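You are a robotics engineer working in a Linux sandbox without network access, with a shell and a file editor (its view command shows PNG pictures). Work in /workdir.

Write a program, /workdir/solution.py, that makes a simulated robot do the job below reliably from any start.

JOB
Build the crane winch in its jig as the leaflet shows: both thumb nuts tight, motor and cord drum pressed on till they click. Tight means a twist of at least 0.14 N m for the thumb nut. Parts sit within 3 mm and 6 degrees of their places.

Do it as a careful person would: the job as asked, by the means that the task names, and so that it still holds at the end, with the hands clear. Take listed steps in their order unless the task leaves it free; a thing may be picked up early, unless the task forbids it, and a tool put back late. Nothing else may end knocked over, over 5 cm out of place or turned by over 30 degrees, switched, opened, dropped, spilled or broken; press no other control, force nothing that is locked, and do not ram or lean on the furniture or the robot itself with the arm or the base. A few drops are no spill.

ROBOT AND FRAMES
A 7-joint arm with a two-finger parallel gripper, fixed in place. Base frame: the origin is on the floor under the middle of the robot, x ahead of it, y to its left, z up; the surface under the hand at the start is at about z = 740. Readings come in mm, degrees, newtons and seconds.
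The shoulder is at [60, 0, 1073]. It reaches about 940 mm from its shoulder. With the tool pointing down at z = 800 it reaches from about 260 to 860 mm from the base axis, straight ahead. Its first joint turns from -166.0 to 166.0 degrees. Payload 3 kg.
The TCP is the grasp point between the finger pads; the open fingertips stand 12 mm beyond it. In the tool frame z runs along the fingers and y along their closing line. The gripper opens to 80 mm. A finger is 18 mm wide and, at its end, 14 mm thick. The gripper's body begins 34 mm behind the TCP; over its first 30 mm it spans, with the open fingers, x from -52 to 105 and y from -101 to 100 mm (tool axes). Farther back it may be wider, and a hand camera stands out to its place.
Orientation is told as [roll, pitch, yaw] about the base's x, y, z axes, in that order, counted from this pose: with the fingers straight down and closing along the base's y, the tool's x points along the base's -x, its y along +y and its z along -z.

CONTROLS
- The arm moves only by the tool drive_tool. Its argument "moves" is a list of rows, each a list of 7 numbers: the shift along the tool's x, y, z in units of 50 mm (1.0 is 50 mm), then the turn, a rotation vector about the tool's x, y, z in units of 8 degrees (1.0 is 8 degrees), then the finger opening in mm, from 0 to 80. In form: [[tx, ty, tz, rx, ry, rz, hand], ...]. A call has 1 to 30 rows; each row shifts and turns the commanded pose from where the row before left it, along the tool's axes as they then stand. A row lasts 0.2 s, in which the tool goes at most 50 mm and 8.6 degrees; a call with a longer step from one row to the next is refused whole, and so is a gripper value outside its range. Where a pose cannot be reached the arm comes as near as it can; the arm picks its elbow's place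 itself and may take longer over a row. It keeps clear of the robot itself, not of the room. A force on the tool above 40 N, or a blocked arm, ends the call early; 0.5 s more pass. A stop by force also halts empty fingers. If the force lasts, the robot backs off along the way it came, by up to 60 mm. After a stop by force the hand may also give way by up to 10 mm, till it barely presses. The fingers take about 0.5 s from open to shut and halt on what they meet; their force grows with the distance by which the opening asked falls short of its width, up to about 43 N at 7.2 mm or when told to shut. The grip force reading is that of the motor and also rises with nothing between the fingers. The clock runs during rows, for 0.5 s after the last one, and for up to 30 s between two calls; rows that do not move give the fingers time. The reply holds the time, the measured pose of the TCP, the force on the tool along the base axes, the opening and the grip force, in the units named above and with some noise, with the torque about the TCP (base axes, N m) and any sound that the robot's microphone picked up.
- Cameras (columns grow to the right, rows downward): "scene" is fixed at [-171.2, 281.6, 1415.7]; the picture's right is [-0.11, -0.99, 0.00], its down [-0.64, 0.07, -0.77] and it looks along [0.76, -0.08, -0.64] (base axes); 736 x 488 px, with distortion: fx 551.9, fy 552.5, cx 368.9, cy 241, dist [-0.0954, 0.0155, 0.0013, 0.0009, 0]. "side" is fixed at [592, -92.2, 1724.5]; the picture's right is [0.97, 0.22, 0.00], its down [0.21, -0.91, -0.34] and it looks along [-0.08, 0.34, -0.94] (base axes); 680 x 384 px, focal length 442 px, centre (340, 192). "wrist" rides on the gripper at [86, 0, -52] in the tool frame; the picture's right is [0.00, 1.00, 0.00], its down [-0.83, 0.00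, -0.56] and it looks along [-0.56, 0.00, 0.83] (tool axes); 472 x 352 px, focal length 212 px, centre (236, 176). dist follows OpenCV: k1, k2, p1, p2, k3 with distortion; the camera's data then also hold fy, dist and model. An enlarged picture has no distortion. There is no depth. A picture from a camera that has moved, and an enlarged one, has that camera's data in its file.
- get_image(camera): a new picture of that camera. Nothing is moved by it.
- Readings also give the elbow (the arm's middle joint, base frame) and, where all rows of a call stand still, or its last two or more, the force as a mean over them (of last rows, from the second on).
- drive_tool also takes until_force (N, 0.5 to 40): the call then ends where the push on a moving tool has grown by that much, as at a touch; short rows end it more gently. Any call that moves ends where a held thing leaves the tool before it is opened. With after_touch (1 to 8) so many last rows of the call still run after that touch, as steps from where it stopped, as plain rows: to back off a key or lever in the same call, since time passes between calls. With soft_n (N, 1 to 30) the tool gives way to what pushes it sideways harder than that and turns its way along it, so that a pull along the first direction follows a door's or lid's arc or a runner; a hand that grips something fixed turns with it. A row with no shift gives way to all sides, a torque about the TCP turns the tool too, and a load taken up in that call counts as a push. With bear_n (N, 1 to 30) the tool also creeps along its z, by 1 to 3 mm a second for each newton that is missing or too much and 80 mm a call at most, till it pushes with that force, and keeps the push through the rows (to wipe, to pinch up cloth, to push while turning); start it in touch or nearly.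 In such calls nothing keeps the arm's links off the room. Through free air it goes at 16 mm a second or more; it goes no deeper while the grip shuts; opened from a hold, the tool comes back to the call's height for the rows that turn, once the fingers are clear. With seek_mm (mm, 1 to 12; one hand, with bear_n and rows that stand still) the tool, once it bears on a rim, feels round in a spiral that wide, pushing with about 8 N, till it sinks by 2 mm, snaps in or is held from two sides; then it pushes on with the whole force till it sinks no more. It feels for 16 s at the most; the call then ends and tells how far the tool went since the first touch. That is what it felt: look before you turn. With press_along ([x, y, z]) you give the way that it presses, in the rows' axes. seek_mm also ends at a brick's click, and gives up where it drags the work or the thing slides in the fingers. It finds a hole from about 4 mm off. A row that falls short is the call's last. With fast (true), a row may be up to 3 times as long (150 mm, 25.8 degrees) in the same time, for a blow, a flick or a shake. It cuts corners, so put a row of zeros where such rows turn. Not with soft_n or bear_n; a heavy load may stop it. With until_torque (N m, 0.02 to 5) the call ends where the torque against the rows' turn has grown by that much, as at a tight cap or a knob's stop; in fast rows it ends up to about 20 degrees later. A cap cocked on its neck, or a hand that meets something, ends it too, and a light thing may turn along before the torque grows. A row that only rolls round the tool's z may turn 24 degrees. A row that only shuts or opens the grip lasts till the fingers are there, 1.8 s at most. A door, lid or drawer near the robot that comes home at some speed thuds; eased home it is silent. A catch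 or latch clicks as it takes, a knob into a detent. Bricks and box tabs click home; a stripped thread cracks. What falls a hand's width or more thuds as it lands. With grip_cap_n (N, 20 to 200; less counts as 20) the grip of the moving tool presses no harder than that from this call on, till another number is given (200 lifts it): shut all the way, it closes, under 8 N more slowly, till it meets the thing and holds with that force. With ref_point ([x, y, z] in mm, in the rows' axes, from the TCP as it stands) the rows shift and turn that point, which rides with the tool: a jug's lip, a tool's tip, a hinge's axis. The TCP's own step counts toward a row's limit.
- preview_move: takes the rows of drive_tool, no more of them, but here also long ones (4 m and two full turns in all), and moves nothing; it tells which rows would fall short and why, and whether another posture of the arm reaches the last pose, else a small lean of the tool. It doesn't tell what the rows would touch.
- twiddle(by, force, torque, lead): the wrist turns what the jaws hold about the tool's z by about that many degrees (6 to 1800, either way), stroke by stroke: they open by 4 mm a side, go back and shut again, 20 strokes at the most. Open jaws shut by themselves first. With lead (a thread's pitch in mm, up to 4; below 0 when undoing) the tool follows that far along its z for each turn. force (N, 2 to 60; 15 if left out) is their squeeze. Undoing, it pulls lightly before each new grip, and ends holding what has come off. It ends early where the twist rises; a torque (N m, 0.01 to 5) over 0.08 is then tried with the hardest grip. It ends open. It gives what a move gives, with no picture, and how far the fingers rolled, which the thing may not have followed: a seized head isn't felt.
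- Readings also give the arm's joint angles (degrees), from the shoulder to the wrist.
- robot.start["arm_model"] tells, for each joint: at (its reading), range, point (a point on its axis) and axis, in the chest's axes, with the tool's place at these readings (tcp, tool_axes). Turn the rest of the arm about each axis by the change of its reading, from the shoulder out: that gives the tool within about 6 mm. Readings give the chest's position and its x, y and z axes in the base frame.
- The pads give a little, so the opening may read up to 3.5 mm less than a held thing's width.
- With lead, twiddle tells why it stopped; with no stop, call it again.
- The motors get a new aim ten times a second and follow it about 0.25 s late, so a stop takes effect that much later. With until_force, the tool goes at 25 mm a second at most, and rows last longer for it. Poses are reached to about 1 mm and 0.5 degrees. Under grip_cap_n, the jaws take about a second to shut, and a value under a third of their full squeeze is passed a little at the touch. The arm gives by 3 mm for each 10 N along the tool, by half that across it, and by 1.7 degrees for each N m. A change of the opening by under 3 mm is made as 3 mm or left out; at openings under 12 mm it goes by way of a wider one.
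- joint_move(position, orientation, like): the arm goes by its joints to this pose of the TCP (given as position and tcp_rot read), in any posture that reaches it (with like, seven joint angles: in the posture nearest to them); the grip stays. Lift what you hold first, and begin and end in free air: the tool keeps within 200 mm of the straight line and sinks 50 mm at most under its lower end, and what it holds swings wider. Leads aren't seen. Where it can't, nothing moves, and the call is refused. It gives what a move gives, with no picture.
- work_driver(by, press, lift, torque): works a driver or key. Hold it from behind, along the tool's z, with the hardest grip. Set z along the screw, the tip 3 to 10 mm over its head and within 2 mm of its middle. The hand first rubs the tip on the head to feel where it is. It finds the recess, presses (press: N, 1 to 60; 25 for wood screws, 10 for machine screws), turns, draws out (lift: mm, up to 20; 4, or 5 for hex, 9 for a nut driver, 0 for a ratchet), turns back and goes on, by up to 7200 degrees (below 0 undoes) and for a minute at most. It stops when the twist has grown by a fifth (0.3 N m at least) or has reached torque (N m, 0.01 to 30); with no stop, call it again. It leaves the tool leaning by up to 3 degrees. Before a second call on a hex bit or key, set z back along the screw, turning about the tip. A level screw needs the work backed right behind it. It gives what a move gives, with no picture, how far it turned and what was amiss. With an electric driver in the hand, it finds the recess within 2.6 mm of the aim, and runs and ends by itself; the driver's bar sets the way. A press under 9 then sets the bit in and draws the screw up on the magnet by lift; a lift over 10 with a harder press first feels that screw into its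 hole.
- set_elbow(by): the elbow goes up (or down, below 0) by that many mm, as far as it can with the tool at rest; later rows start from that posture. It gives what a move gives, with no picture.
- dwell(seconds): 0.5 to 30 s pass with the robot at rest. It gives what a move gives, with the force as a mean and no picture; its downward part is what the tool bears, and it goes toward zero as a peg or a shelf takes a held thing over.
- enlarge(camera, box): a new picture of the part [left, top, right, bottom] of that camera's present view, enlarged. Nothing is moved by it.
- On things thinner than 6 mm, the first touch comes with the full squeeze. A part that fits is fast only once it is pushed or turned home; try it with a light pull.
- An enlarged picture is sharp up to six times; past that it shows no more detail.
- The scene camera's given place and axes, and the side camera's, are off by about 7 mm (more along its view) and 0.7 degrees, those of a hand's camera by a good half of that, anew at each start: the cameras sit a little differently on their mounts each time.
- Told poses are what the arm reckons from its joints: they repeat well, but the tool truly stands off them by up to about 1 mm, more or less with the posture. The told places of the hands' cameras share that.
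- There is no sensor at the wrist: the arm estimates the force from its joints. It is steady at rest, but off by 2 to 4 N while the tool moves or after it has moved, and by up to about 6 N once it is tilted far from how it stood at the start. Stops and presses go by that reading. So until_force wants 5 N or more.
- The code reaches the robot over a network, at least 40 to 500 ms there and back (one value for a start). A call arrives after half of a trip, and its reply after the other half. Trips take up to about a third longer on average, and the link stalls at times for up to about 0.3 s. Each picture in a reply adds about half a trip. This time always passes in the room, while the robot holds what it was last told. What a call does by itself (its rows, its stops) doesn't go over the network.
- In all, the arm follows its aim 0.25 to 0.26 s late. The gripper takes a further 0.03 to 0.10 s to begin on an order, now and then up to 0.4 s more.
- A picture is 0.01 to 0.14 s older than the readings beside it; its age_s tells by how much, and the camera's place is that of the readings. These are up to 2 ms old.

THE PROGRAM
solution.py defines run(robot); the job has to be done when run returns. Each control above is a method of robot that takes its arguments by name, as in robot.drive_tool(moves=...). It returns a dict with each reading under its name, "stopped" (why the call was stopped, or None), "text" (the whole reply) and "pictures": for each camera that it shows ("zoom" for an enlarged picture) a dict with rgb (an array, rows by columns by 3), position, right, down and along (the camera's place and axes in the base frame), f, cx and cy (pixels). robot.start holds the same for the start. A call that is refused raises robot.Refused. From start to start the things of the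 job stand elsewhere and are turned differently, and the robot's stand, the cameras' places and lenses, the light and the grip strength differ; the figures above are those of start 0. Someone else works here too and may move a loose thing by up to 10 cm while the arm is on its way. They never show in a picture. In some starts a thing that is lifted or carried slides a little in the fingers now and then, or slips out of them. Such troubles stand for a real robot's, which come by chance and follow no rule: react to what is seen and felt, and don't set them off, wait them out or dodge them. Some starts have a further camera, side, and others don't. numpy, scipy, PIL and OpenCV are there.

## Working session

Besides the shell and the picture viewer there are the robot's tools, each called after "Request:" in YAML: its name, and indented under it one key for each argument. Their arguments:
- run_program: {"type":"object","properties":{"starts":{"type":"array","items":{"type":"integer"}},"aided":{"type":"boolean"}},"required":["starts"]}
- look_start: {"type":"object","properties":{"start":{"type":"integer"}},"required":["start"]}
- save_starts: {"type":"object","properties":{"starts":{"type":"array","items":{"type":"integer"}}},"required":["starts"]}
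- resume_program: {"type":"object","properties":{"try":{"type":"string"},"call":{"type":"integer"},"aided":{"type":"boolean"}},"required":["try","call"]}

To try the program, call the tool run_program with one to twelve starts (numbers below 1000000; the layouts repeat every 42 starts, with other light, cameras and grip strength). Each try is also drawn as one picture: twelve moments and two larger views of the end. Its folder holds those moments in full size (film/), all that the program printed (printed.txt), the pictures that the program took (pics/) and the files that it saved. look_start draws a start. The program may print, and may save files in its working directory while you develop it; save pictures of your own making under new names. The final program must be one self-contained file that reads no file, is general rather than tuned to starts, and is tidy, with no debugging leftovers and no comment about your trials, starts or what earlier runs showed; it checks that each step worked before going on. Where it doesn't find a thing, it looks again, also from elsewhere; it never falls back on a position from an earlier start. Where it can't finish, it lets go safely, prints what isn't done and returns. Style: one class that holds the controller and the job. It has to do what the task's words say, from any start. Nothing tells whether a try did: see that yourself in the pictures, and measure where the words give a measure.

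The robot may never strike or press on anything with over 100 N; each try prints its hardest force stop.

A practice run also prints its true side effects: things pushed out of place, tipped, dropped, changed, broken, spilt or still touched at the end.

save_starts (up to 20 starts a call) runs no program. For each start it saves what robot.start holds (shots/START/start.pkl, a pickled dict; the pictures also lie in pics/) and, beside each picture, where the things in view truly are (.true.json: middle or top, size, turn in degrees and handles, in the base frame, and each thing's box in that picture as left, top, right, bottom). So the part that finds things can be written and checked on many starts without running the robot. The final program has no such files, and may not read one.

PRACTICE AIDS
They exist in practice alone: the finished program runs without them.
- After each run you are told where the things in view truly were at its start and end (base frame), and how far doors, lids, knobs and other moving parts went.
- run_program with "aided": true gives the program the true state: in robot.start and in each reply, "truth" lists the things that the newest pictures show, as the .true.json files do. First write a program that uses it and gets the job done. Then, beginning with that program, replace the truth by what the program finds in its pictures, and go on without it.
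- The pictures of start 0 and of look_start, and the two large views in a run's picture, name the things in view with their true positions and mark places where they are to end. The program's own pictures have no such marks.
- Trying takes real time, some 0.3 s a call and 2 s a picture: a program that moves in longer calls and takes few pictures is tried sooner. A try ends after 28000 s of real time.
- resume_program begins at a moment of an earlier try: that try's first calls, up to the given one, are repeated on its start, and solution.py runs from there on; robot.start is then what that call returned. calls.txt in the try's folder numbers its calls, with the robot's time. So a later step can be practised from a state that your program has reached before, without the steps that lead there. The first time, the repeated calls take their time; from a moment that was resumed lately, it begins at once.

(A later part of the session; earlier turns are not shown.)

View /workdir/dev/v3.png

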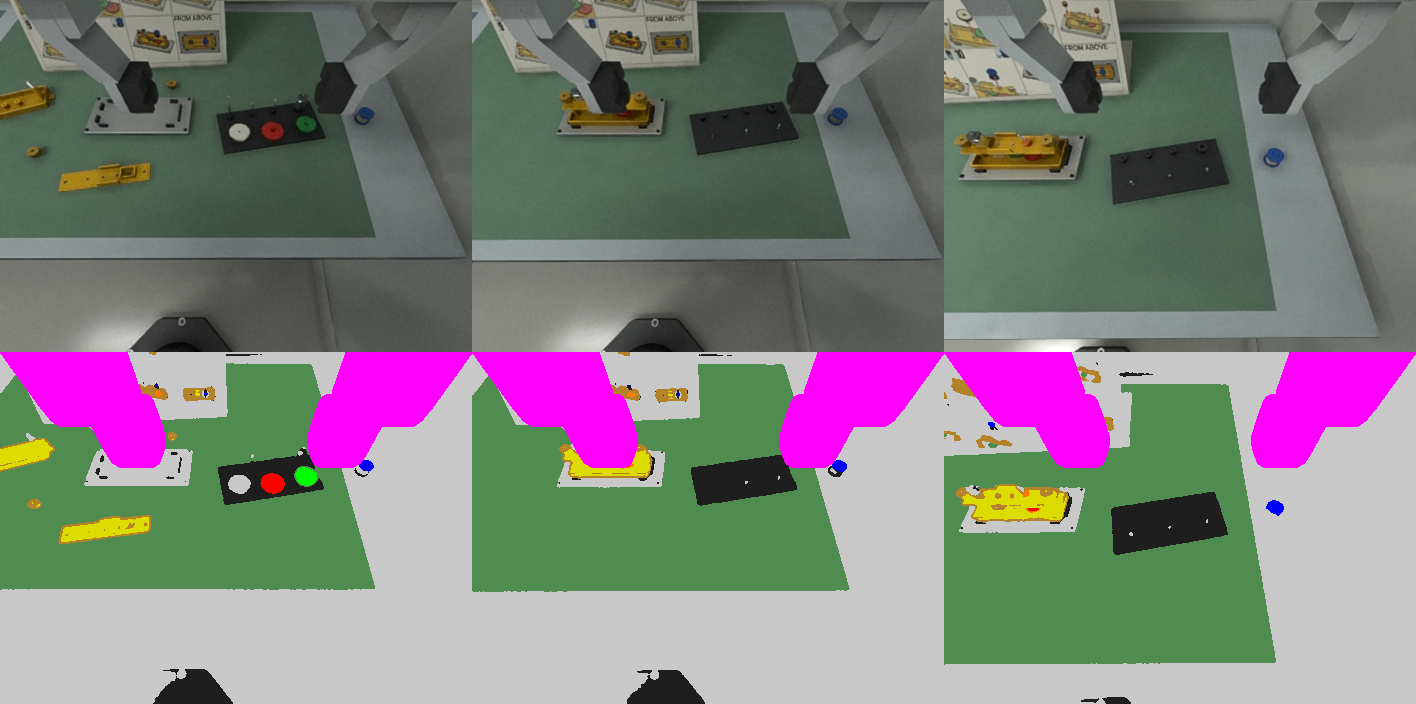

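```bash
cd /workdir; wc -l src/*.py; ls dev | head -100
```

```text
  191 src/a_geo.py
  147 src/b_parts.py
  190 src/c_arm.py
  186 src/d_vision.py
  311 src/e_survey.py
  260 src/f_handle.py
  166 src/g_seat.py
   57 src/h_job.py
    4 src/z_run.py
 1512 total
P1.pkl
P2.pkl
P3.pkl
P4.pkl
base0.py
base1.py
camu.py
chk.py
col.py
dr.py
drops.py
ed.py
f1.py
f2.py
f3.py
f4.py
final_v1.py
finder.py
fitd.py
geo.py
hooks.py
lg.sh
lv.sh
lw.sh
m1.png
m2.png
mk.sh
models_dev.py
mont.py
off.py
p1.py
p10.py
p11.py
p12.py
p13.py
p14.py
p15.py
p16.py
p17.py
p2.py
pk.py
qs.py
quick.py
recs.py
rect.py
rv.py
seeks.py
sh.py
sh1.py
sh2.py
sh3.py
sh4.py
sh5.py
sh6.py
sh7.py
slide.py
sum.sh
t1.py
t2.pkl
t2.py
t3.py
t4.py
t5.py
t6.py
t7.py
t8.py
t9.py
tr.py
v1.png
v2.png
v3.png
whole.py
x.py
x2.py
y.py
```

```bash
cd /workdir; cat src/a_geo.py src/b_parts.py src/c_arm.py
```

```text
"""Builds the crane winch in its jig.

Parts are spotted by colour, measured by fitting their edges in the wrist camera's pictures,
and set in place by touch. Lengths are in mm, angles in degrees, poses are 4 x 4 matrices.
The hand's frame has its origin at the TCP, z up the fingers and y along their closing line;
the wrist camera looks along its x.
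"""
from collections import namedtuple
from contextlib import suppress
from itertools import product, takewhile

import cv2
import numpy as np
from numpy.linalg import inv, norm
from scipy.optimize import least_squares
from scipy.spatial import KDTree
from scipy.spatial.transform import Rotation

Box = namedtuple("Box", "x0 x1 y0 y1 z0 z1 edges", defaults=["tbv"])
Rod = namedtuple("Rod", "x y r z0 z1 edges teeth tip flat", defaults=["tbv", 0, 0, 99])
Picture = namedtuple("Picture", "camera f centre image hand width")
Grip = namedtuple("Grip", "x z yaws width cost", defaults=[0])


def twist(v):
    """The pose made of a shift v[:3] and a rotation vector v[3:]."""
    pose = np.eye(4)
    pose[:3, :3] = Rotation.from_rotvec(np.radians(v[3:6])).as_matrix()
    pose[:3, 3] = v[:3]
    return pose


def untwist(pose):
    return np.r_[pose[:3, 3], np.degrees(Rotation.from_matrix(pose[:3, :3]).as_rotvec())]


def frame(x=0.0, y=0.0, z=0.0, yaw=0.0):
    return twist([x, y, z, 0.0, 0.0, yaw])


def lean(pitch, roll=0.0):
    return twist([0.0, 0.0, 0.0, roll, pitch, 0.0])


def raised(pose, by):
    return frame(z=by) @ pose


def apply(pose, points):
    return np.asarray(points, float) @ pose[:3, :3].T + pose[:3, 3]


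def wrap(angle):
    return (angle + 180) % 360 - 180


def yaw_of(pose):
    return np.degrees(np.arctan2(pose[1, 0] - pose[0, 1], pose[0, 0] + pose[1, 1]))


def tilt_of(pose):
    return np.degrees(np.arccos(np.clip(pose[2, 2], -1, 1)))


def octant(normals):
    """For each normal the nearest of eight directions in a half turn."""
    return np.round(np.arctan2(normals[:, 1], normals[:, 0]) * 8 / np.pi).astype(int) % 8


def grid(reach, height, step):
    """The points of a block about the origin."""
    return np.array(list(product(*(np.arange(-(r // step), r // step + 1) * step for r in (reach, reach, height)))))


def ring(x, y, r, z):
    return Rod(x, y, r, z, z, "t")


def bore(r, z0, z1):
    return [ring(0, 0, r, z0), ring(0, 0, r, z1)]


def outline(shape, step, eye=None):
    """Points and directions along the top (t), bottom (b) and upright (v) edges of a shape."""
    points, along = [], []

    def line(a, b):
        a, b = np.array(a, float), np.array(b, float)
        length = norm(b - a)
        trim = min(0.2, 2.0 / length)
        s = np.linspace(trim, 1 - trim, int(min(length / step, 40)) + 2)
        points.append(a + s[:, None] * (b - a))
        along.append(np.tile((b - a) / length, (len(s), 1)))

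    for s in shape:
        levels = [z for z, key in ((s.z1, "t"), (s.z0, "b")) if key in s.edges or eye is None]
        if isinstance(s, Box):
            corners = [(s.x0, s.y0), (s.x1, s.y0), (s.x1, s.y1), (s.x0, s.y1)]
            for a, b in zip(corners, corners[1:] + corners[:1]):
                for z in levels:
                    line((*a, z), (*b, z))
                if "v" in s.edges:
                    line((*a, s.z0), (*a, s.z1))
            continue
        if s.teeth:
            a = (np.arange(s.teeth)[:, None] + (-0.14, 0.14, 0.33, 0.67)).ravel() * 2 * np.pi / s.teeth
            r = np.tile((s.tip, s.tip, s.r, s.r), s.teeth)
            for z, every in ((s.z1, 1), (s.z0, 4)):
                corners = np.c_[s.x + r * np.cos(a), s.y + r * np.sin(a), np.full(len(a), z)]
                sides = (np.roll(corners, -1, 0) - corners)[::every]
                points.append(corners[::every] + sides / 2)
                along.append(sides / norm(sides, axis=1, keepdims=True))
            continue
        a = np.linspace(0, 2 * np.pi, int(np.clip(2 * np.pi * s.r / step, 12, 120)), endpoint=False)
        y = np.clip(s.r * np.sin(a), -s.flat, s.flat)
        for z in levels:
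            points.append(np.c_[s.x + s.r * np.cos(a), s.y + y, np.full(len(a), z)])
            along.append(np.c_[-np.sin(a), np.cos(a) * (np.abs(y) < s.flat), np.zeros(len(a))])
        if "v" not in s.edges:
            continue
        sides = np.arange(4) * np.pi / 2
        if eye is not None:
            dx, dy = eye[0] - s.x, eye[1] - s.y
            if np.hypot(dx, dy) < 2 * s.r:
                continue
            sides = np.arctan2(dy, dx) + np.array([-1, 1]) * np.arccos(s.r / np.hypot(dx, dy))
        for b in sides:
            y = np.clip(s.r * np.sin(b), -s.flat, s.flat)
            foot = (s.x + np.sign(np.cos(b)) * np.sqrt(max(s.r ** 2 - y ** 2, 0)), s.y + y)
            line((*foot, s.z0), (*foot, s.z1))
    return np.vstack(points), np.vstack(along)


def hidden(shape, eye, points, grow):
    """Tells which points the shape, grown by so many mm, hides from the eye."""
    ray = eye - points
    ray[np.abs(ray) < 1e-9] = 1e-9
    out = np.zeros(len(points), bool)
    for s in shape:
        if s.z1 == s.z0:
            continue
        slabs = [(2, s.z0, s.z1)]
        near, far = np.zeros(len(points)), np.ones(len(points))
        if isinstance(s, Box):
            slabs += [(0, s.x0, s.x1), (1, s.y0, s.y1)]
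        else:
            slabs.append((1, s.y - s.flat, s.y + s.flat))
            o = points[:, :2] - (s.x, s.y)
            a, b = (ray[:, :2] ** 2).sum(1), (o * ray[:, :2]).sum(1)
            root = np.sqrt(np.maximum(b * b - a * ((o ** 2).sum(1) - (s.r + grow) ** 2), 0))
            near, far = np.maximum(near, (-b - root) / a), np.minimum(far, (-b + root) / a)
        for k, low, high in slabs:
            t0, t1 = (low - grow - points[:, k]) / ray[:, k], (high + grow - points[:, k]) / ray[:, k]
            near, far = np.maximum(near, np.minimum(t0, t1)), np.minimum(far, np.maximum(t0, t1))
        out |= near < far
    return out


def distance(shape, points):
    """How far the nearest point is from the shape; below zero where it is inside."""
    nearest = np.inf
    for s in shape:
        up = np.abs(points[:, 2] - (s.z0 + s.z1) / 2) - (s.z1 - s.z0) / 2
        if isinstance(s, Box):
            out = np.c_[np.abs(points[:, 0] - (s.x0 + s.x1) / 2) - (s.x1 - s.x0) / 2,
                        np.abs(points[:, 1] - (s.y0 + s.y1) / 2) - (s.y1 - s.y0) / 2, up]
        else:
            out = np.c_[np.hypot(points[:, 0] - s.x, points[:, 1] - s.y) - s.r, up]
        gaps = norm(np.maximum(out, 0), axis=1) + np.minimum(out.max(1), 0)
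        nearest = min(nearest, gaps.min(initial=np.inf))
    return nearest


def mirrored(*boxes):
    """The boxes and their mirror images across y = 0."""
    return [b for box in boxes for b in (box, box._replace(y0=-box.y1, y1=-box.y0))]


def fingers(width, bulge=0.0):
    half = width / 2
    return mirrored(Box(-9, 9, half - bulge, half + 14.5, -12, 9), Box(-10.5, 10.5, half + 1, half + 27, 8, 40))


def shaft(length):
    return [Rod(0, 0, 2, 0.7, length - 0.7), Rod(0, 0, 1.3, 0, length, "t")]


def gear(teeth, root, tip, z0, z1):
    return [Rod(0, 0, root, z0, z1, "", teeth, tip), Rod(0, 0, 4.5, 0, 19.7), *bore(2.15, 0, 19.7)]


# The hand without its fingers: palm, connector, camera and wrist.
PALM = [Box(-26, 26, -101, 101, 34, 100), Box(22, 52, -22, 22, 42, 100), Box(-110, -74, -20, 20, 40, 90),
        Box(-90, 0, -25, 25, 60, 100), Rod(0, 0, 60, 100, 330)]
CORNERS = np.array([corner for box in PALM[:3] for corner in product(box[0:2], box[2:4], box[4:5])])
MOUNT = frame(-86.38, 0, 51.0) @ lean(-34.22) @ frame(yaw=90) @ lean(0, 180)
VIEW = np.array([472, 352])
FOCUS = 211.7
SHOULDER = np.array([60.0, 0.0, 1073.0])
UPPER_ARM, FOREARM = 326.6, 392.8
TOOL_AXES = np.array([-1, 1, -1, -1, 1, -1])
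TABLE = 740.0

BOSSES = (-20, 4, 30)
STUDS = (-67, 67)
SOCKET = -40.6
SHAPES = {
    "jig": [Box(-99.8, 99.8, -45.8, 45.8, 0, 10, "t"), Box(76.9, 82.3, -20, 20, 10, 17),
            *mirrored(Box(56.2, 72.2, 28.7, 34.1, 10, 17), Box(-72.2, -56.2, 28.7, 34.1, 10, 17),
                      Box(-82.3, -76.9, 8, 24, 10, 17))],
    "tray": [Box(-99.7, 99.7, -47.8, 47.8, 0, 6, "tb"), Rod(68, 27.5, 9.8, 6, 16.4),
             *(Rod(x, 30.5, 5.9, 6, 16.4) for x in (-75, -30, 15)), *(Rod(x, -20, 1.9, 6, 18) for x in (-65, 0, 65))],
    "case": [Box(-76.1, 76.1, -28, 28, 0, 3.2, "b"), Box(-73.6, 73.6, -25.5, 25.5, 0, 3.2, "t"),
             *mirrored(Box(-76.1, 76.1, 25.5, 28, 0, 13, "t")),
             Box(-76.1, -73.6, -28, 28, 0, 13, "t"), Box(73.6, 76.1, -28, 28, 0, 13, "t"),
             Box(-86, -76.1, -6.5, 6.5, 0, 4.2),
             *(s for x in BOSSES for s in (Rod(x, 0, 5.8, 3.2, 11.8), ring(x, 0, 2.1, 11.8))),
             *(s for x in STUDS for s in (Rod(x, 0, 5.6, 3.2, 32.7), Rod(x, 0, 2.5, 32.7, 45.8, "tv")))],
    "bridge": [Box(-76.1, 76.1, -17.1, 17.1, 0, 3, "tb"), ring(SOCKET, 0, 4.1, 3),
               *mirrored(Box(-26, 10, 14.6, 17.1, 3, 12.3, "tv"), Box(-51.3, -29.9, 8.2, 10, 3, 13, "tb")),
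               Box(-53.1, -51.3, -10, 10, 3, 13), Box(-29.9, -28.1, -10, 10, 3, 13),
               *(ring(x, 0, 2.25, 3) for x in BOSSES), *(ring(x, 0, 2.8, 3) for x in STUDS)],
    "left shaft": shaft(35),
    "middle shaft": shaft(35),
    "long shaft": shaft(58),
    "red gear": gear(40, 19.0, 21.05, 3.05, 7.6),
    "green gear": gear(36, 17.0, 19.05, 9.1, 13.6) + [Rod(0, 0, 6.2, 2.6, 9.1, "bv")],
    "white gear": gear(56, 17.5, 18.8, 14.9, 19.45) + [Rod(0, 0, 6.2, 8.6, 14.9, "bv")],
    "left nut": [Rod(0, 0, 6, 0.5, 5.2, "bv"), Rod(0, 0, 9.4, 5.2, 14, "", 24, 10.17), *bore(2.77, 0.5, 14)],
    "motor": [Rod(0, 0, 10, 9.7, 28.7, flat=7.55), Rod(0, 0, 10, 28.7, 33.7, "tv", flat=7.55),
              Box(-6.55, 6.55, -7.55, 7.55, 9.7, 28.7, "v"), Rod(0, 0, 4.9, 33.7, 36, "t"), ring(0, 0, 1, 37.1),
              Rod(0, 0, 3, 0.4, 5.6), Rod(0, 0, 3, 8, 9.7, "b")],
    "spacer": [Rod(0, 0, 7, 0.2, 7.9), *bore(2.25, 0.2, 7.9)],
    "drum": [Rod(0, 0, 15, 0, 3), Rod(0, 0, 10.7, 3, 16.8, "bv"), Rod(0, 0, 15, 16.8, 20),
             ring(0, 0, 7.1, 20), Rod(0, 0, 5, 20, 24, "t"), ring(0, 0, 2.1, 0)],
}
SHAPES["right nut"] = SHAPES["left nut"]
CLOUDS = {name: outline(shape, 4)[0] for name, shape in SHAPES.items()}
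MIDDLES = {name: (cloud.min(0) + cloud.max(0)) / 2 for name, cloud in CLOUDS.items()}
SIZES = {name: np.ptp(cloud, axis=0).max() for name, cloud in CLOUDS.items()}
TOOTHLESS = {name: [Rod(s.x, s.y, (s.r + s.tip) / 2, s.z0, s.z1) if getattr(s, "teeth", 0) else s for s in shape]
             for name, shape in SHAPES.items()}
MOTOR_DOT = np.array([0, -7.55, 24.7])
LEAFLET_SLOPE = np.tan(np.radians(28))
LEAFLET_BERTH = 14

# Colours as log(R/G), log(B/G) and log brightness, all relative to the green mat.
MAT_TINT = (-0.22, -0.19)
COLOURS = {"mat": (0, 0, 0), "yellow": (0.5, -1.3, 0.2), "brass": (0.42, -0.66, 0.2), "orange": (0.8, -0.6, 0.1),
           "red": (1.4, 0, -0.2), "green": (-0.7, -0.5, -0.2), "blue": (-0.29, 0.73, -0.2),
           "grey": (0.24, 0.15, 0.3), "black": (0.24, 0.15, -1.07)}

PAINT = {"tray": "black", "case": "yellow", "bridge": "yellow", "red gear": "red", "green gear": "green",
         "left nut": "brass", "right nut": "brass", "spacer": "orange", "drum": "blue"}

# How things look on the mat: half length, half width, height of what is seen.
LOOKS = {"jig": (100, 46, 8), "tray": (100, 48, 5), "case": (77, 29, 8), "bridge": (76, 17, 3),
         "drum": (15, 15, 15), "spacer": (6, 6, 5), "left nut": (9, 9, 10), "right nut": (9, 9, 10)}

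TRAY_SLOTS = {"left shaft": frame(15, 30.5, 6), "middle shaft": frame(-30, 30.5, 6),
              "long shaft": frame(-75, 30.5, 6), "red gear": frame(0, -20, 6), "green gear": frame(65, -20, 6),
              "white gear": frame(-65, -20, 6), "motor": frame(68, 27.5, 8)}

# The steps in the leaflet's order: each part's seat in the case (the case's is in the jig), how far above
# its seat it first meets something, and how far above it may stay under a light push.
SEATS = {"case": (frame(0, 0, 10), 7, 2), "left shaft": (frame(-20, 0, 3.2), 8.6, 2),
         "middle shaft": (frame(4, 0, 3.2), 8.6, 2), "long shaft": (frame(30, 0, 3.2), 8.6, 2),
         "red gear": (frame(30, 0, 11.8), 49.4, 6), "green gear": (frame(4, 0, 11.8), 26.4, 6),
         "white gear": (frame(-20, 0, 11.8), 26.4, 6), "bridge": (frame(0, 0, 32.7), 28.5, 2.5),
         "left nut": (frame(-67, 0, 35.7), 10.1, 7.5), "right nut": (frame(67, 0, 35.7), 10.1, 7.5),
         "motor": (frame(SOCKET, 0, 26.6), 9.8, 6), "spacer": (frame(30, 0, 35.7), 25.5, 6),
         "drum": (frame(30, 0, 45), 16.2, 5)}
STROKE = 200
PITCH = 0.8
# The twists in N m at which a nut's last strokes stop; a weak grip slips before the higher one.
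TWISTS = (0.3, 0.3, 0.3, 0.17, 0.17, 0.17)
KEYED = ("case", "bridge", "motor")
PRESSED = ("motor", "drum")
NUTS = ("left nut", "right nut")
SHAFTS = ("left shaft", "middle shaft", "long shaft")
PLATES = ("case", "bridge")
REVERSIBLE = (*SHAFTS, "spacer")
SLENDER = (*SHAFTS, "motor")
PECKS = ((0, 0), (0.9, 0), (-0.9, 0), (0, 0.9), (0, -0.9), (0, 0), (1.9, 0), (-1.9, 0), (1.1, 1.2), (-1.1, -1.2),
         (1.1, -1.2), (-1.1, 1.2), (3, 0), (-3, 0))
AXLES = {"red gear": "long shaft", "green gear": "middle shaft", "white gear": "left shaft", "bridge": "long shaft",
         "spacer": "long shaft", "drum": "long shaft"}
# What is looked over once more after a step: the shafts while they still show well, and the finished winch.
REVIEWS = {"green gear": SHAFTS, "drum": ("case", "bridge", *NUTS, *PRESSED)}

# Grips: where along the part, the fingertips' height over its foot, the hand's yaws, the width held.
ANY_YAW = range(0, 360, 15)
GRIPS = {"case": [Grip(0, 1.8, (0, 180), 56), Grip(-67, 15, ANY_YAW, 11.2, 8), Grip(67, 15, ANY_YAW, 11.2, 8)],
         "left shaft": [Grip(0, 19, ANY_YAW, 4)], "middle shaft": [Grip(0, 19, ANY_YAW, 4)],
         "long shaft": [Grip(0, 36, ANY_YAW, 4)], "red gear": [Grip(0, 9, ANY_YAW, 9)],
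         "green gear": [Grip(0, 3.5, ANY_YAW, 36)], "white gear": [Grip(0, 7, ANY_YAW, 36)],
         "bridge": [Grip(-7, 1.5, (0, 180), 34.2), Grip(SOCKET, 4.5, (90, 270), 25, 8)],
         "left nut": [Grip(0, 2, ANY_YAW, 19.7)], "right nut": [Grip(0, 2, ANY_YAW, 19.7)],
         "motor": [Grip(0, 21, (0, 180), 15.2)], "spacer": [Grip(0, 1.5, ANY_YAW, 14)],
         "drum": [Grip(0, 2, ANY_YAW, 30)]}

# Grips for a part that has tumbled, with the height of the point that the pads take.
TUMBLED_GRIPS = {"case": [Grip(0, 10, (0, 180), 56), *(Grip(x, 27, ANY_YAW, 11.2, 8) for x in STUDS)],
                 "left shaft": [Grip(0, 28, ANY_YAW, 4), Grip(0, 18, ANY_YAW, 4, 8)],
                 "long shaft": [Grip(0, 46, ANY_YAW, 4), Grip(0, 29, ANY_YAW, 4, 8)],
                 "red gear": [Grip(0, 5.3, ANY_YAW, 39.5)], "green gear": [Grip(0, 11.3, ANY_YAW, 36)],
                 "white gear": [Grip(0, 17.2, ANY_YAW, 36)],
                 "bridge": [Grip(-7, 10, (0, 180), 34.2), Grip(SOCKET, 11, (90, 270), 25, 8)],
                 "left nut": [Grip(0, 9.6, ANY_YAW, 19.7)],
                 "motor": [Grip(0, 29, (0, 180), 15.2),
                           Grip(0, 29, (*range(45, 136, 15), *range(225, 316, 15)), 20, 4)],
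                 "spacer": [Grip(0, 4, ANY_YAW, 14)], "drum": [Grip(0, 10, ANY_YAW, 30)]}
TUMBLED_GRIPS.update({"middle shaft": TUMBLED_GRIPS["left shaft"], "right nut": TUMBLED_GRIPS["left nut"]})
# The poses, relative to a part, in which it looks much the same.
LIKENESSES = {name: frame(z=2 * grips[0].z) @ lean(180) for name, grips in TUMBLED_GRIPS.items()}
LIKENESSES.update(case=frame(yaw=180), bridge=frame(yaw=180), motor=frame(yaw=90))
# How far the hand may pitch with its fingertips at the table.
PITCH_RANGE = (-25.5, 45.5)
# How a part may lie in the fingers: as it was taken, slid down, pushed aside, slid far down. Each has the share of
# found edges under which it is tried, its handicap, how far the part has sunk, and the spread about that.
HOLDS = ((1.0, 0, 0, (0.3, 0.7, 0.7, 1, 0.4, 1.5)), (0.8, 0.1, 0, (0.05, 0.7, 3, 1, 6, 2)),
         (0.8, 0.15, 0, (1.5, 0.7, 0.3, 1, 3, 2)), (0.55, 0.15, 13, (1, 0.7, 4, 1, 6, 2)))
# A shaft that has both slid and tipped looks just like one that has not moved, so the two are tried apart.
SHAFT_HOLDS = (HOLDS[0], (0.8, 0.12, 0, (0.05, 0.7, 4, 1, 0.3, 2)), HOLDS[2])


def attitudes(name):
    """The ways in which a dropped part may have come to rest."""
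    if name in PLATES:
        tilts = ((0, 0), (9, 0), (-9, 0), (0, 17), (0, -17))
        return [frame(yaw=yaw) @ lean(*tilt) for yaw in range(0, 360, 5) for tilt in tilts]
    step = 9 if name in SHAFTS else 15
    return [frame(yaw=yaw) @ lean(tilt) @ frame(yaw=spin)
            for tilt in range(0, 91 if name in REVERSIBLE else 181, step)
            for yaw in np.linspace(0, 360, int(360 * np.sin(np.radians(tilt)) / step) + 1, endpoint=False)
            for spin in (range(0, 180, 45) if name == "motor" else [0])]


class WinchBuilder:
    def __init__(self, robot):
        self.robot = robot
        self.random = np.random.default_rng(0)
        self.mount_error = np.eye(4)
        self.floor = frame(z=TABLE)
        self.leaflet = np.zeros((0, 3))
        self.pose = {}
        self.on_tray = list(TRAY_SLOTS)
        self.built = []
        self.astray = set()
        self.tried = []
        self.held = None
        self.taken = self.in_hand = np.eye(4)
        self.opening = 80.0
        self.grip_width = 0.0
        self.clicked = False
        self.read(robot.start)
        self.aim = self.hand

    # ------------------------------------------------------------------ the arm

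    def read(self, reply):
        self.hand = frame(*reply["position"])
        self.hand[:3, :3] = Rotation.from_euler("xyz", reply["tcp_rot"], degrees=True).as_matrix()
        self.width = reply["width"]
        self.joints = reply["joint angles"]
        self.clicked |= any(sound in str(reply.get("heard")) for sound in ("click", "snap"))
        return reply

    @staticmethod
    def azimuth(hand):
        return np.degrees(np.arctan2(hand[1, 3] - SHOULDER[1], hand[0, 3] - SHOULDER[0]))

    def wrist(self, hand):
        """The last joint's angle from the middle of its range."""
        return wrap(self.azimuth(hand) - yaw_of(hand) + 45)

    @staticmethod
    def contortion(hand, joint):
        """How far the forearm and the hand must roll for a steep pose, with the wrist joint there and the elbow up."""
        stretch, side = norm(joint), np.array([-joint[1], joint[0], 0]) / norm(joint[:2])
        bend = np.arccos((stretch ** 2 + FOREARM ** 2 - UPPER_ARM ** 2) / (2 * stretch * FOREARM)) + np.radians(12)
        hinge = np.cross(hand[:3, 2], joint * np.cos(bend) + np.cross(side, joint) * np.sin(bend)) / stretch
        forearm = np.degrees(np.arctan2(norm(np.cross(hinge, side)), hinge @ side - 0.1))
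        return max(forearm, abs(wrap(45 - np.degrees(np.arctan2(*hinge @ hand[:3, :2])))))

    def strain(self, hand):
        """The cost of a pose for the arm: small where it is easy, infinite where it is out of reach."""
        flange = apply(hand, (0, 0, 207)) - SHOULDER
        out = flange - hand[:3, 2] * (flange @ hand[:3, 2])
        joint = flange - 88 * out / norm(out)
        stretch, turn = norm(joint), abs(self.wrist(hand))
        if stretch > 710 or norm(flange[:2]) < 215:
            return np.inf
        if tilt_of(hand) > 22:
            turn = max(turn, self.contortion(hand, joint))
        if turn > 142:
            return np.inf
        return (max(stretch - 675, 215 - stretch, 0) / 15) ** 2 + (max(turn - 110, 0) / 20) ** 2

    def line(self, start, goal, step):
        """Poses from start to goal, turning the way that keeps the wrist within its range."""
        turn = wrap(self.azimuth(goal) - self.azimuth(start)) - self.wrist(goal) + self.wrist(start)
        first, last = (untwist(frame(yaw=-yaw_of(start) - t) @ p)[3:] for t, p in ((0, start), (turn, goal)))
        shift = goal[:3, 3] - start[:3, 3]
        count = int(max(1, np.ceil(norm(shift) / step), np.ceil((abs(turn) + norm(last - first)) / 8)))
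        return [frame(*(start[:3, 3] + k * shift), yaw_of(start) + k * turn)
                @ twist([0, 0, 0, *(first + k * (last - first))]) for k in np.arange(1, count + 1) / count]

    def row(self, motion):
        return [*map(float, motion * TOOL_AXES / (50, 50, 50, 8, 8, 8)), float(self.opening)]

    def run_rows(self, rows, goal, **options):
        """Runs rows that lead to the goal. Tells whether they got through without a stop."""
        stopped = any(self.read(self.robot.drive_tool(moves=rows[k:k + 30], **options))["stopped"]
                      for k in range(0, len(rows), 30))
        miss = untwist(inv(goal) @ self.hand)
        self.aim = self.hand if stopped or norm(miss[:3]) > 2 or norm(miss[3:]) > 1 else goal
        if self.held and not self.holds():
            raise RuntimeError(f"the {self.held} slipped out of the fingers")
        return not stopped

    def drive(self, *goals, step=40.0, rest=2, **options):
        """Goes through the goals in straight lines. Tells whether it got through without a stop."""
        poses = [self.aim]
        for goal in goals:
            poses += self.line(poses[-1], goal, step)
        poses += poses[-1:] * rest
        return self.run_rows([self.row(untwist(inv(a) @ b)) for a, b in zip(poses, poses[1:])], poses[-1], **options)

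    def touch(self, *goals, force=6.0, step=1.5):
        """Goes slowly through the goals. Tells whether it met something."""
        return not self.drive(*goals, step=step, rest=1, until_force=force)

    def settle(self, target, offset, within):
        """Brings a point of the hand over the target; a short hop frees the joints from their friction."""
        for _ in range(2):
            miss = (target - apply(self.hand, offset))[:2]
            if norm(miss) < within:
                return
            goal = frame(*miss) @ self.aim
            self.drive(raised(goal, 4), goal, step=2)

    def set_fingers(self, opening):
        self.opening = float(np.clip(opening, 0, 80))
        self.drive(rest=3)

    def unwind(self):
        """Where the elbow has swung aside, takes the empty hand high up and puts the arm in its easy posture."""
        if abs(self.joints[2]) < 50:
            return
        heading, height = float(self.azimuth(self.floor)), TABLE + 360
        self.drive(raised(self.aim, height - self.aim[2, 3]))
        place = apply(frame(*SHOULDER[:2], height, heading), (450, 0, 0))
        with suppress(self.robot.Refused):
            self.read(self.robot.joint_move(position=place.tolist(), orientation=[0.0, 0.0, heading + 45],
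                                            like=[heading, -20.0, 0.0, 135.0, 0.0, 60.0, -45.0]))
        self.aim = self.hand

    # ------------------------------------------------------------------ keeping clear of things

    def points_of(self, name):
        return apply(self.pose[name], CLOUDS[name])

    def altitude(self, name, pose):
        """How far a part at this pose is above the mat."""
        return apply(pose, CLOUDS[name])[:, 2].min() - self.floor[2, 3]

    def near(self, point):
        return [name for name in self.pose if norm(self.points_of(name) - point, axis=1).min() < 70]

    def scenery(self, names, but=(), shapes=SHAPES):
        return [(shapes[name], self.pose[name]) for name in names if name not in but and name != self.held]

    def obstacles(self, *but):
        names = [name for name in self.pose if name != self.held and name not in but]
        return np.vstack([self.leaflet, *map(self.points_of, names)])

    def clearance(self, hand, opening, points):
        """The gap between the hand and the points, or between its body and the table."""
        near = points[norm(points[:, :2] - hand[:2, 3], axis=1) < 170 + 5 * tilt_of(hand)]
        return min(distance(PALM + fingers(opening), apply(inv(hand), near)),
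                   apply(hand, CORNERS)[:, 2].min() - self.floor[2, 3])

    def solid(self, points, *but):
        """Tells whether any of the points, which lie close together, is inside a thing."""
        return any(distance(shape, apply(inv(pose), points)) < 0 for shape, pose in self.scenery(self.pose, but)
                   if norm(pose[:3, 3] - points[0]) < 200)

    def blocked(self, hand, opening, name, stroke=0):
        """Tells whether the fingertips, coming down and closing by the stroke, meet anything but the part."""
        across = opening / 2 + np.linspace(-stroke / 2, 14, 7 + int(stroke / 4.5))
        tips = apply(hand, list(product((-9, 0, 9), np.r_[across, -across], [-12])))
        way = np.vstack([tips + (0, 0, height) for height in (1.2, 4, 7, 10, 15, 20, 30, 40)])
        return way[:, 2].min() < self.floor[2, 3] or self.solid(way, name)

    def travel(self, goal):
        """Goes up, across and down, no higher than it takes; a load stays low for as long as its way is free."""
        points = np.vstack([self.obstacles(), self.leaflet - LEAFLET_BERTH * self.floor[:3, 1]])
        opening = self.width if self.held else max(self.width, self.opening)

        def clear(hand):
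            gaps, load = [self.clearance(hand, opening, points)], hand @ self.in_hand
            if self.held:
                gaps += [distance(SHAPES[self.held], apply(inv(load), points)), self.altitude(self.held, load)]
            return min(gaps) > 9

        level = self.line(self.aim, raised(goal, self.aim[2, 3] - goal[2, 3]), 15)
        steep = max(tilt_of(self.aim), tilt_of(goal)) > 42 and abs(self.wrist(goal) - self.wrist(self.aim)) > 30
        awkward = steep or (len(level) > 3 and max(map(self.strain, level)) == np.inf)
        start = [*[self.aim] * 3, *takewhile(clear, level if self.held and not awkward else [])][-3]
        height = max(start[2, 3], goal[2, 3])
        route = [raised(start, height - start[2, 3]), raised(goal, height - goal[2, 3])]
        # Where the arm cannot turn the hand on the way, it turns it upright and within easy reach.
        if awkward:
            halfway = np.mean(route, axis=0)[:3, 3] - SHOULDER
            halfway[:2] *= np.clip(norm(halfway[:2]), 400, 650) / norm(halfway[:2])
            route[1:1] = [frame(*(SHOULDER + halfway), yaw_of(pose)) for pose in route]
        for _ in range(20):
            if all(clear(hand) for a, b in zip(route, route[1:]) for hand in self.line(a, b, 15)):
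                break
            route = [raised(pose, 10) for pose in route]
        ends = [self.aim, start, *route, goal]
        goals = [b for a, b in zip(ends, ends[1:]) if norm(a - b) > 1e-6]
        arrived = self.drive(*goals, step=25 if self.held else 40)
        if arrived and self.aim is self.hand:
            arrived = self.drive(goal, step=20)
        return arrived and norm(goal[:3, 3] - self.hand[:3, 3]) < 10
```

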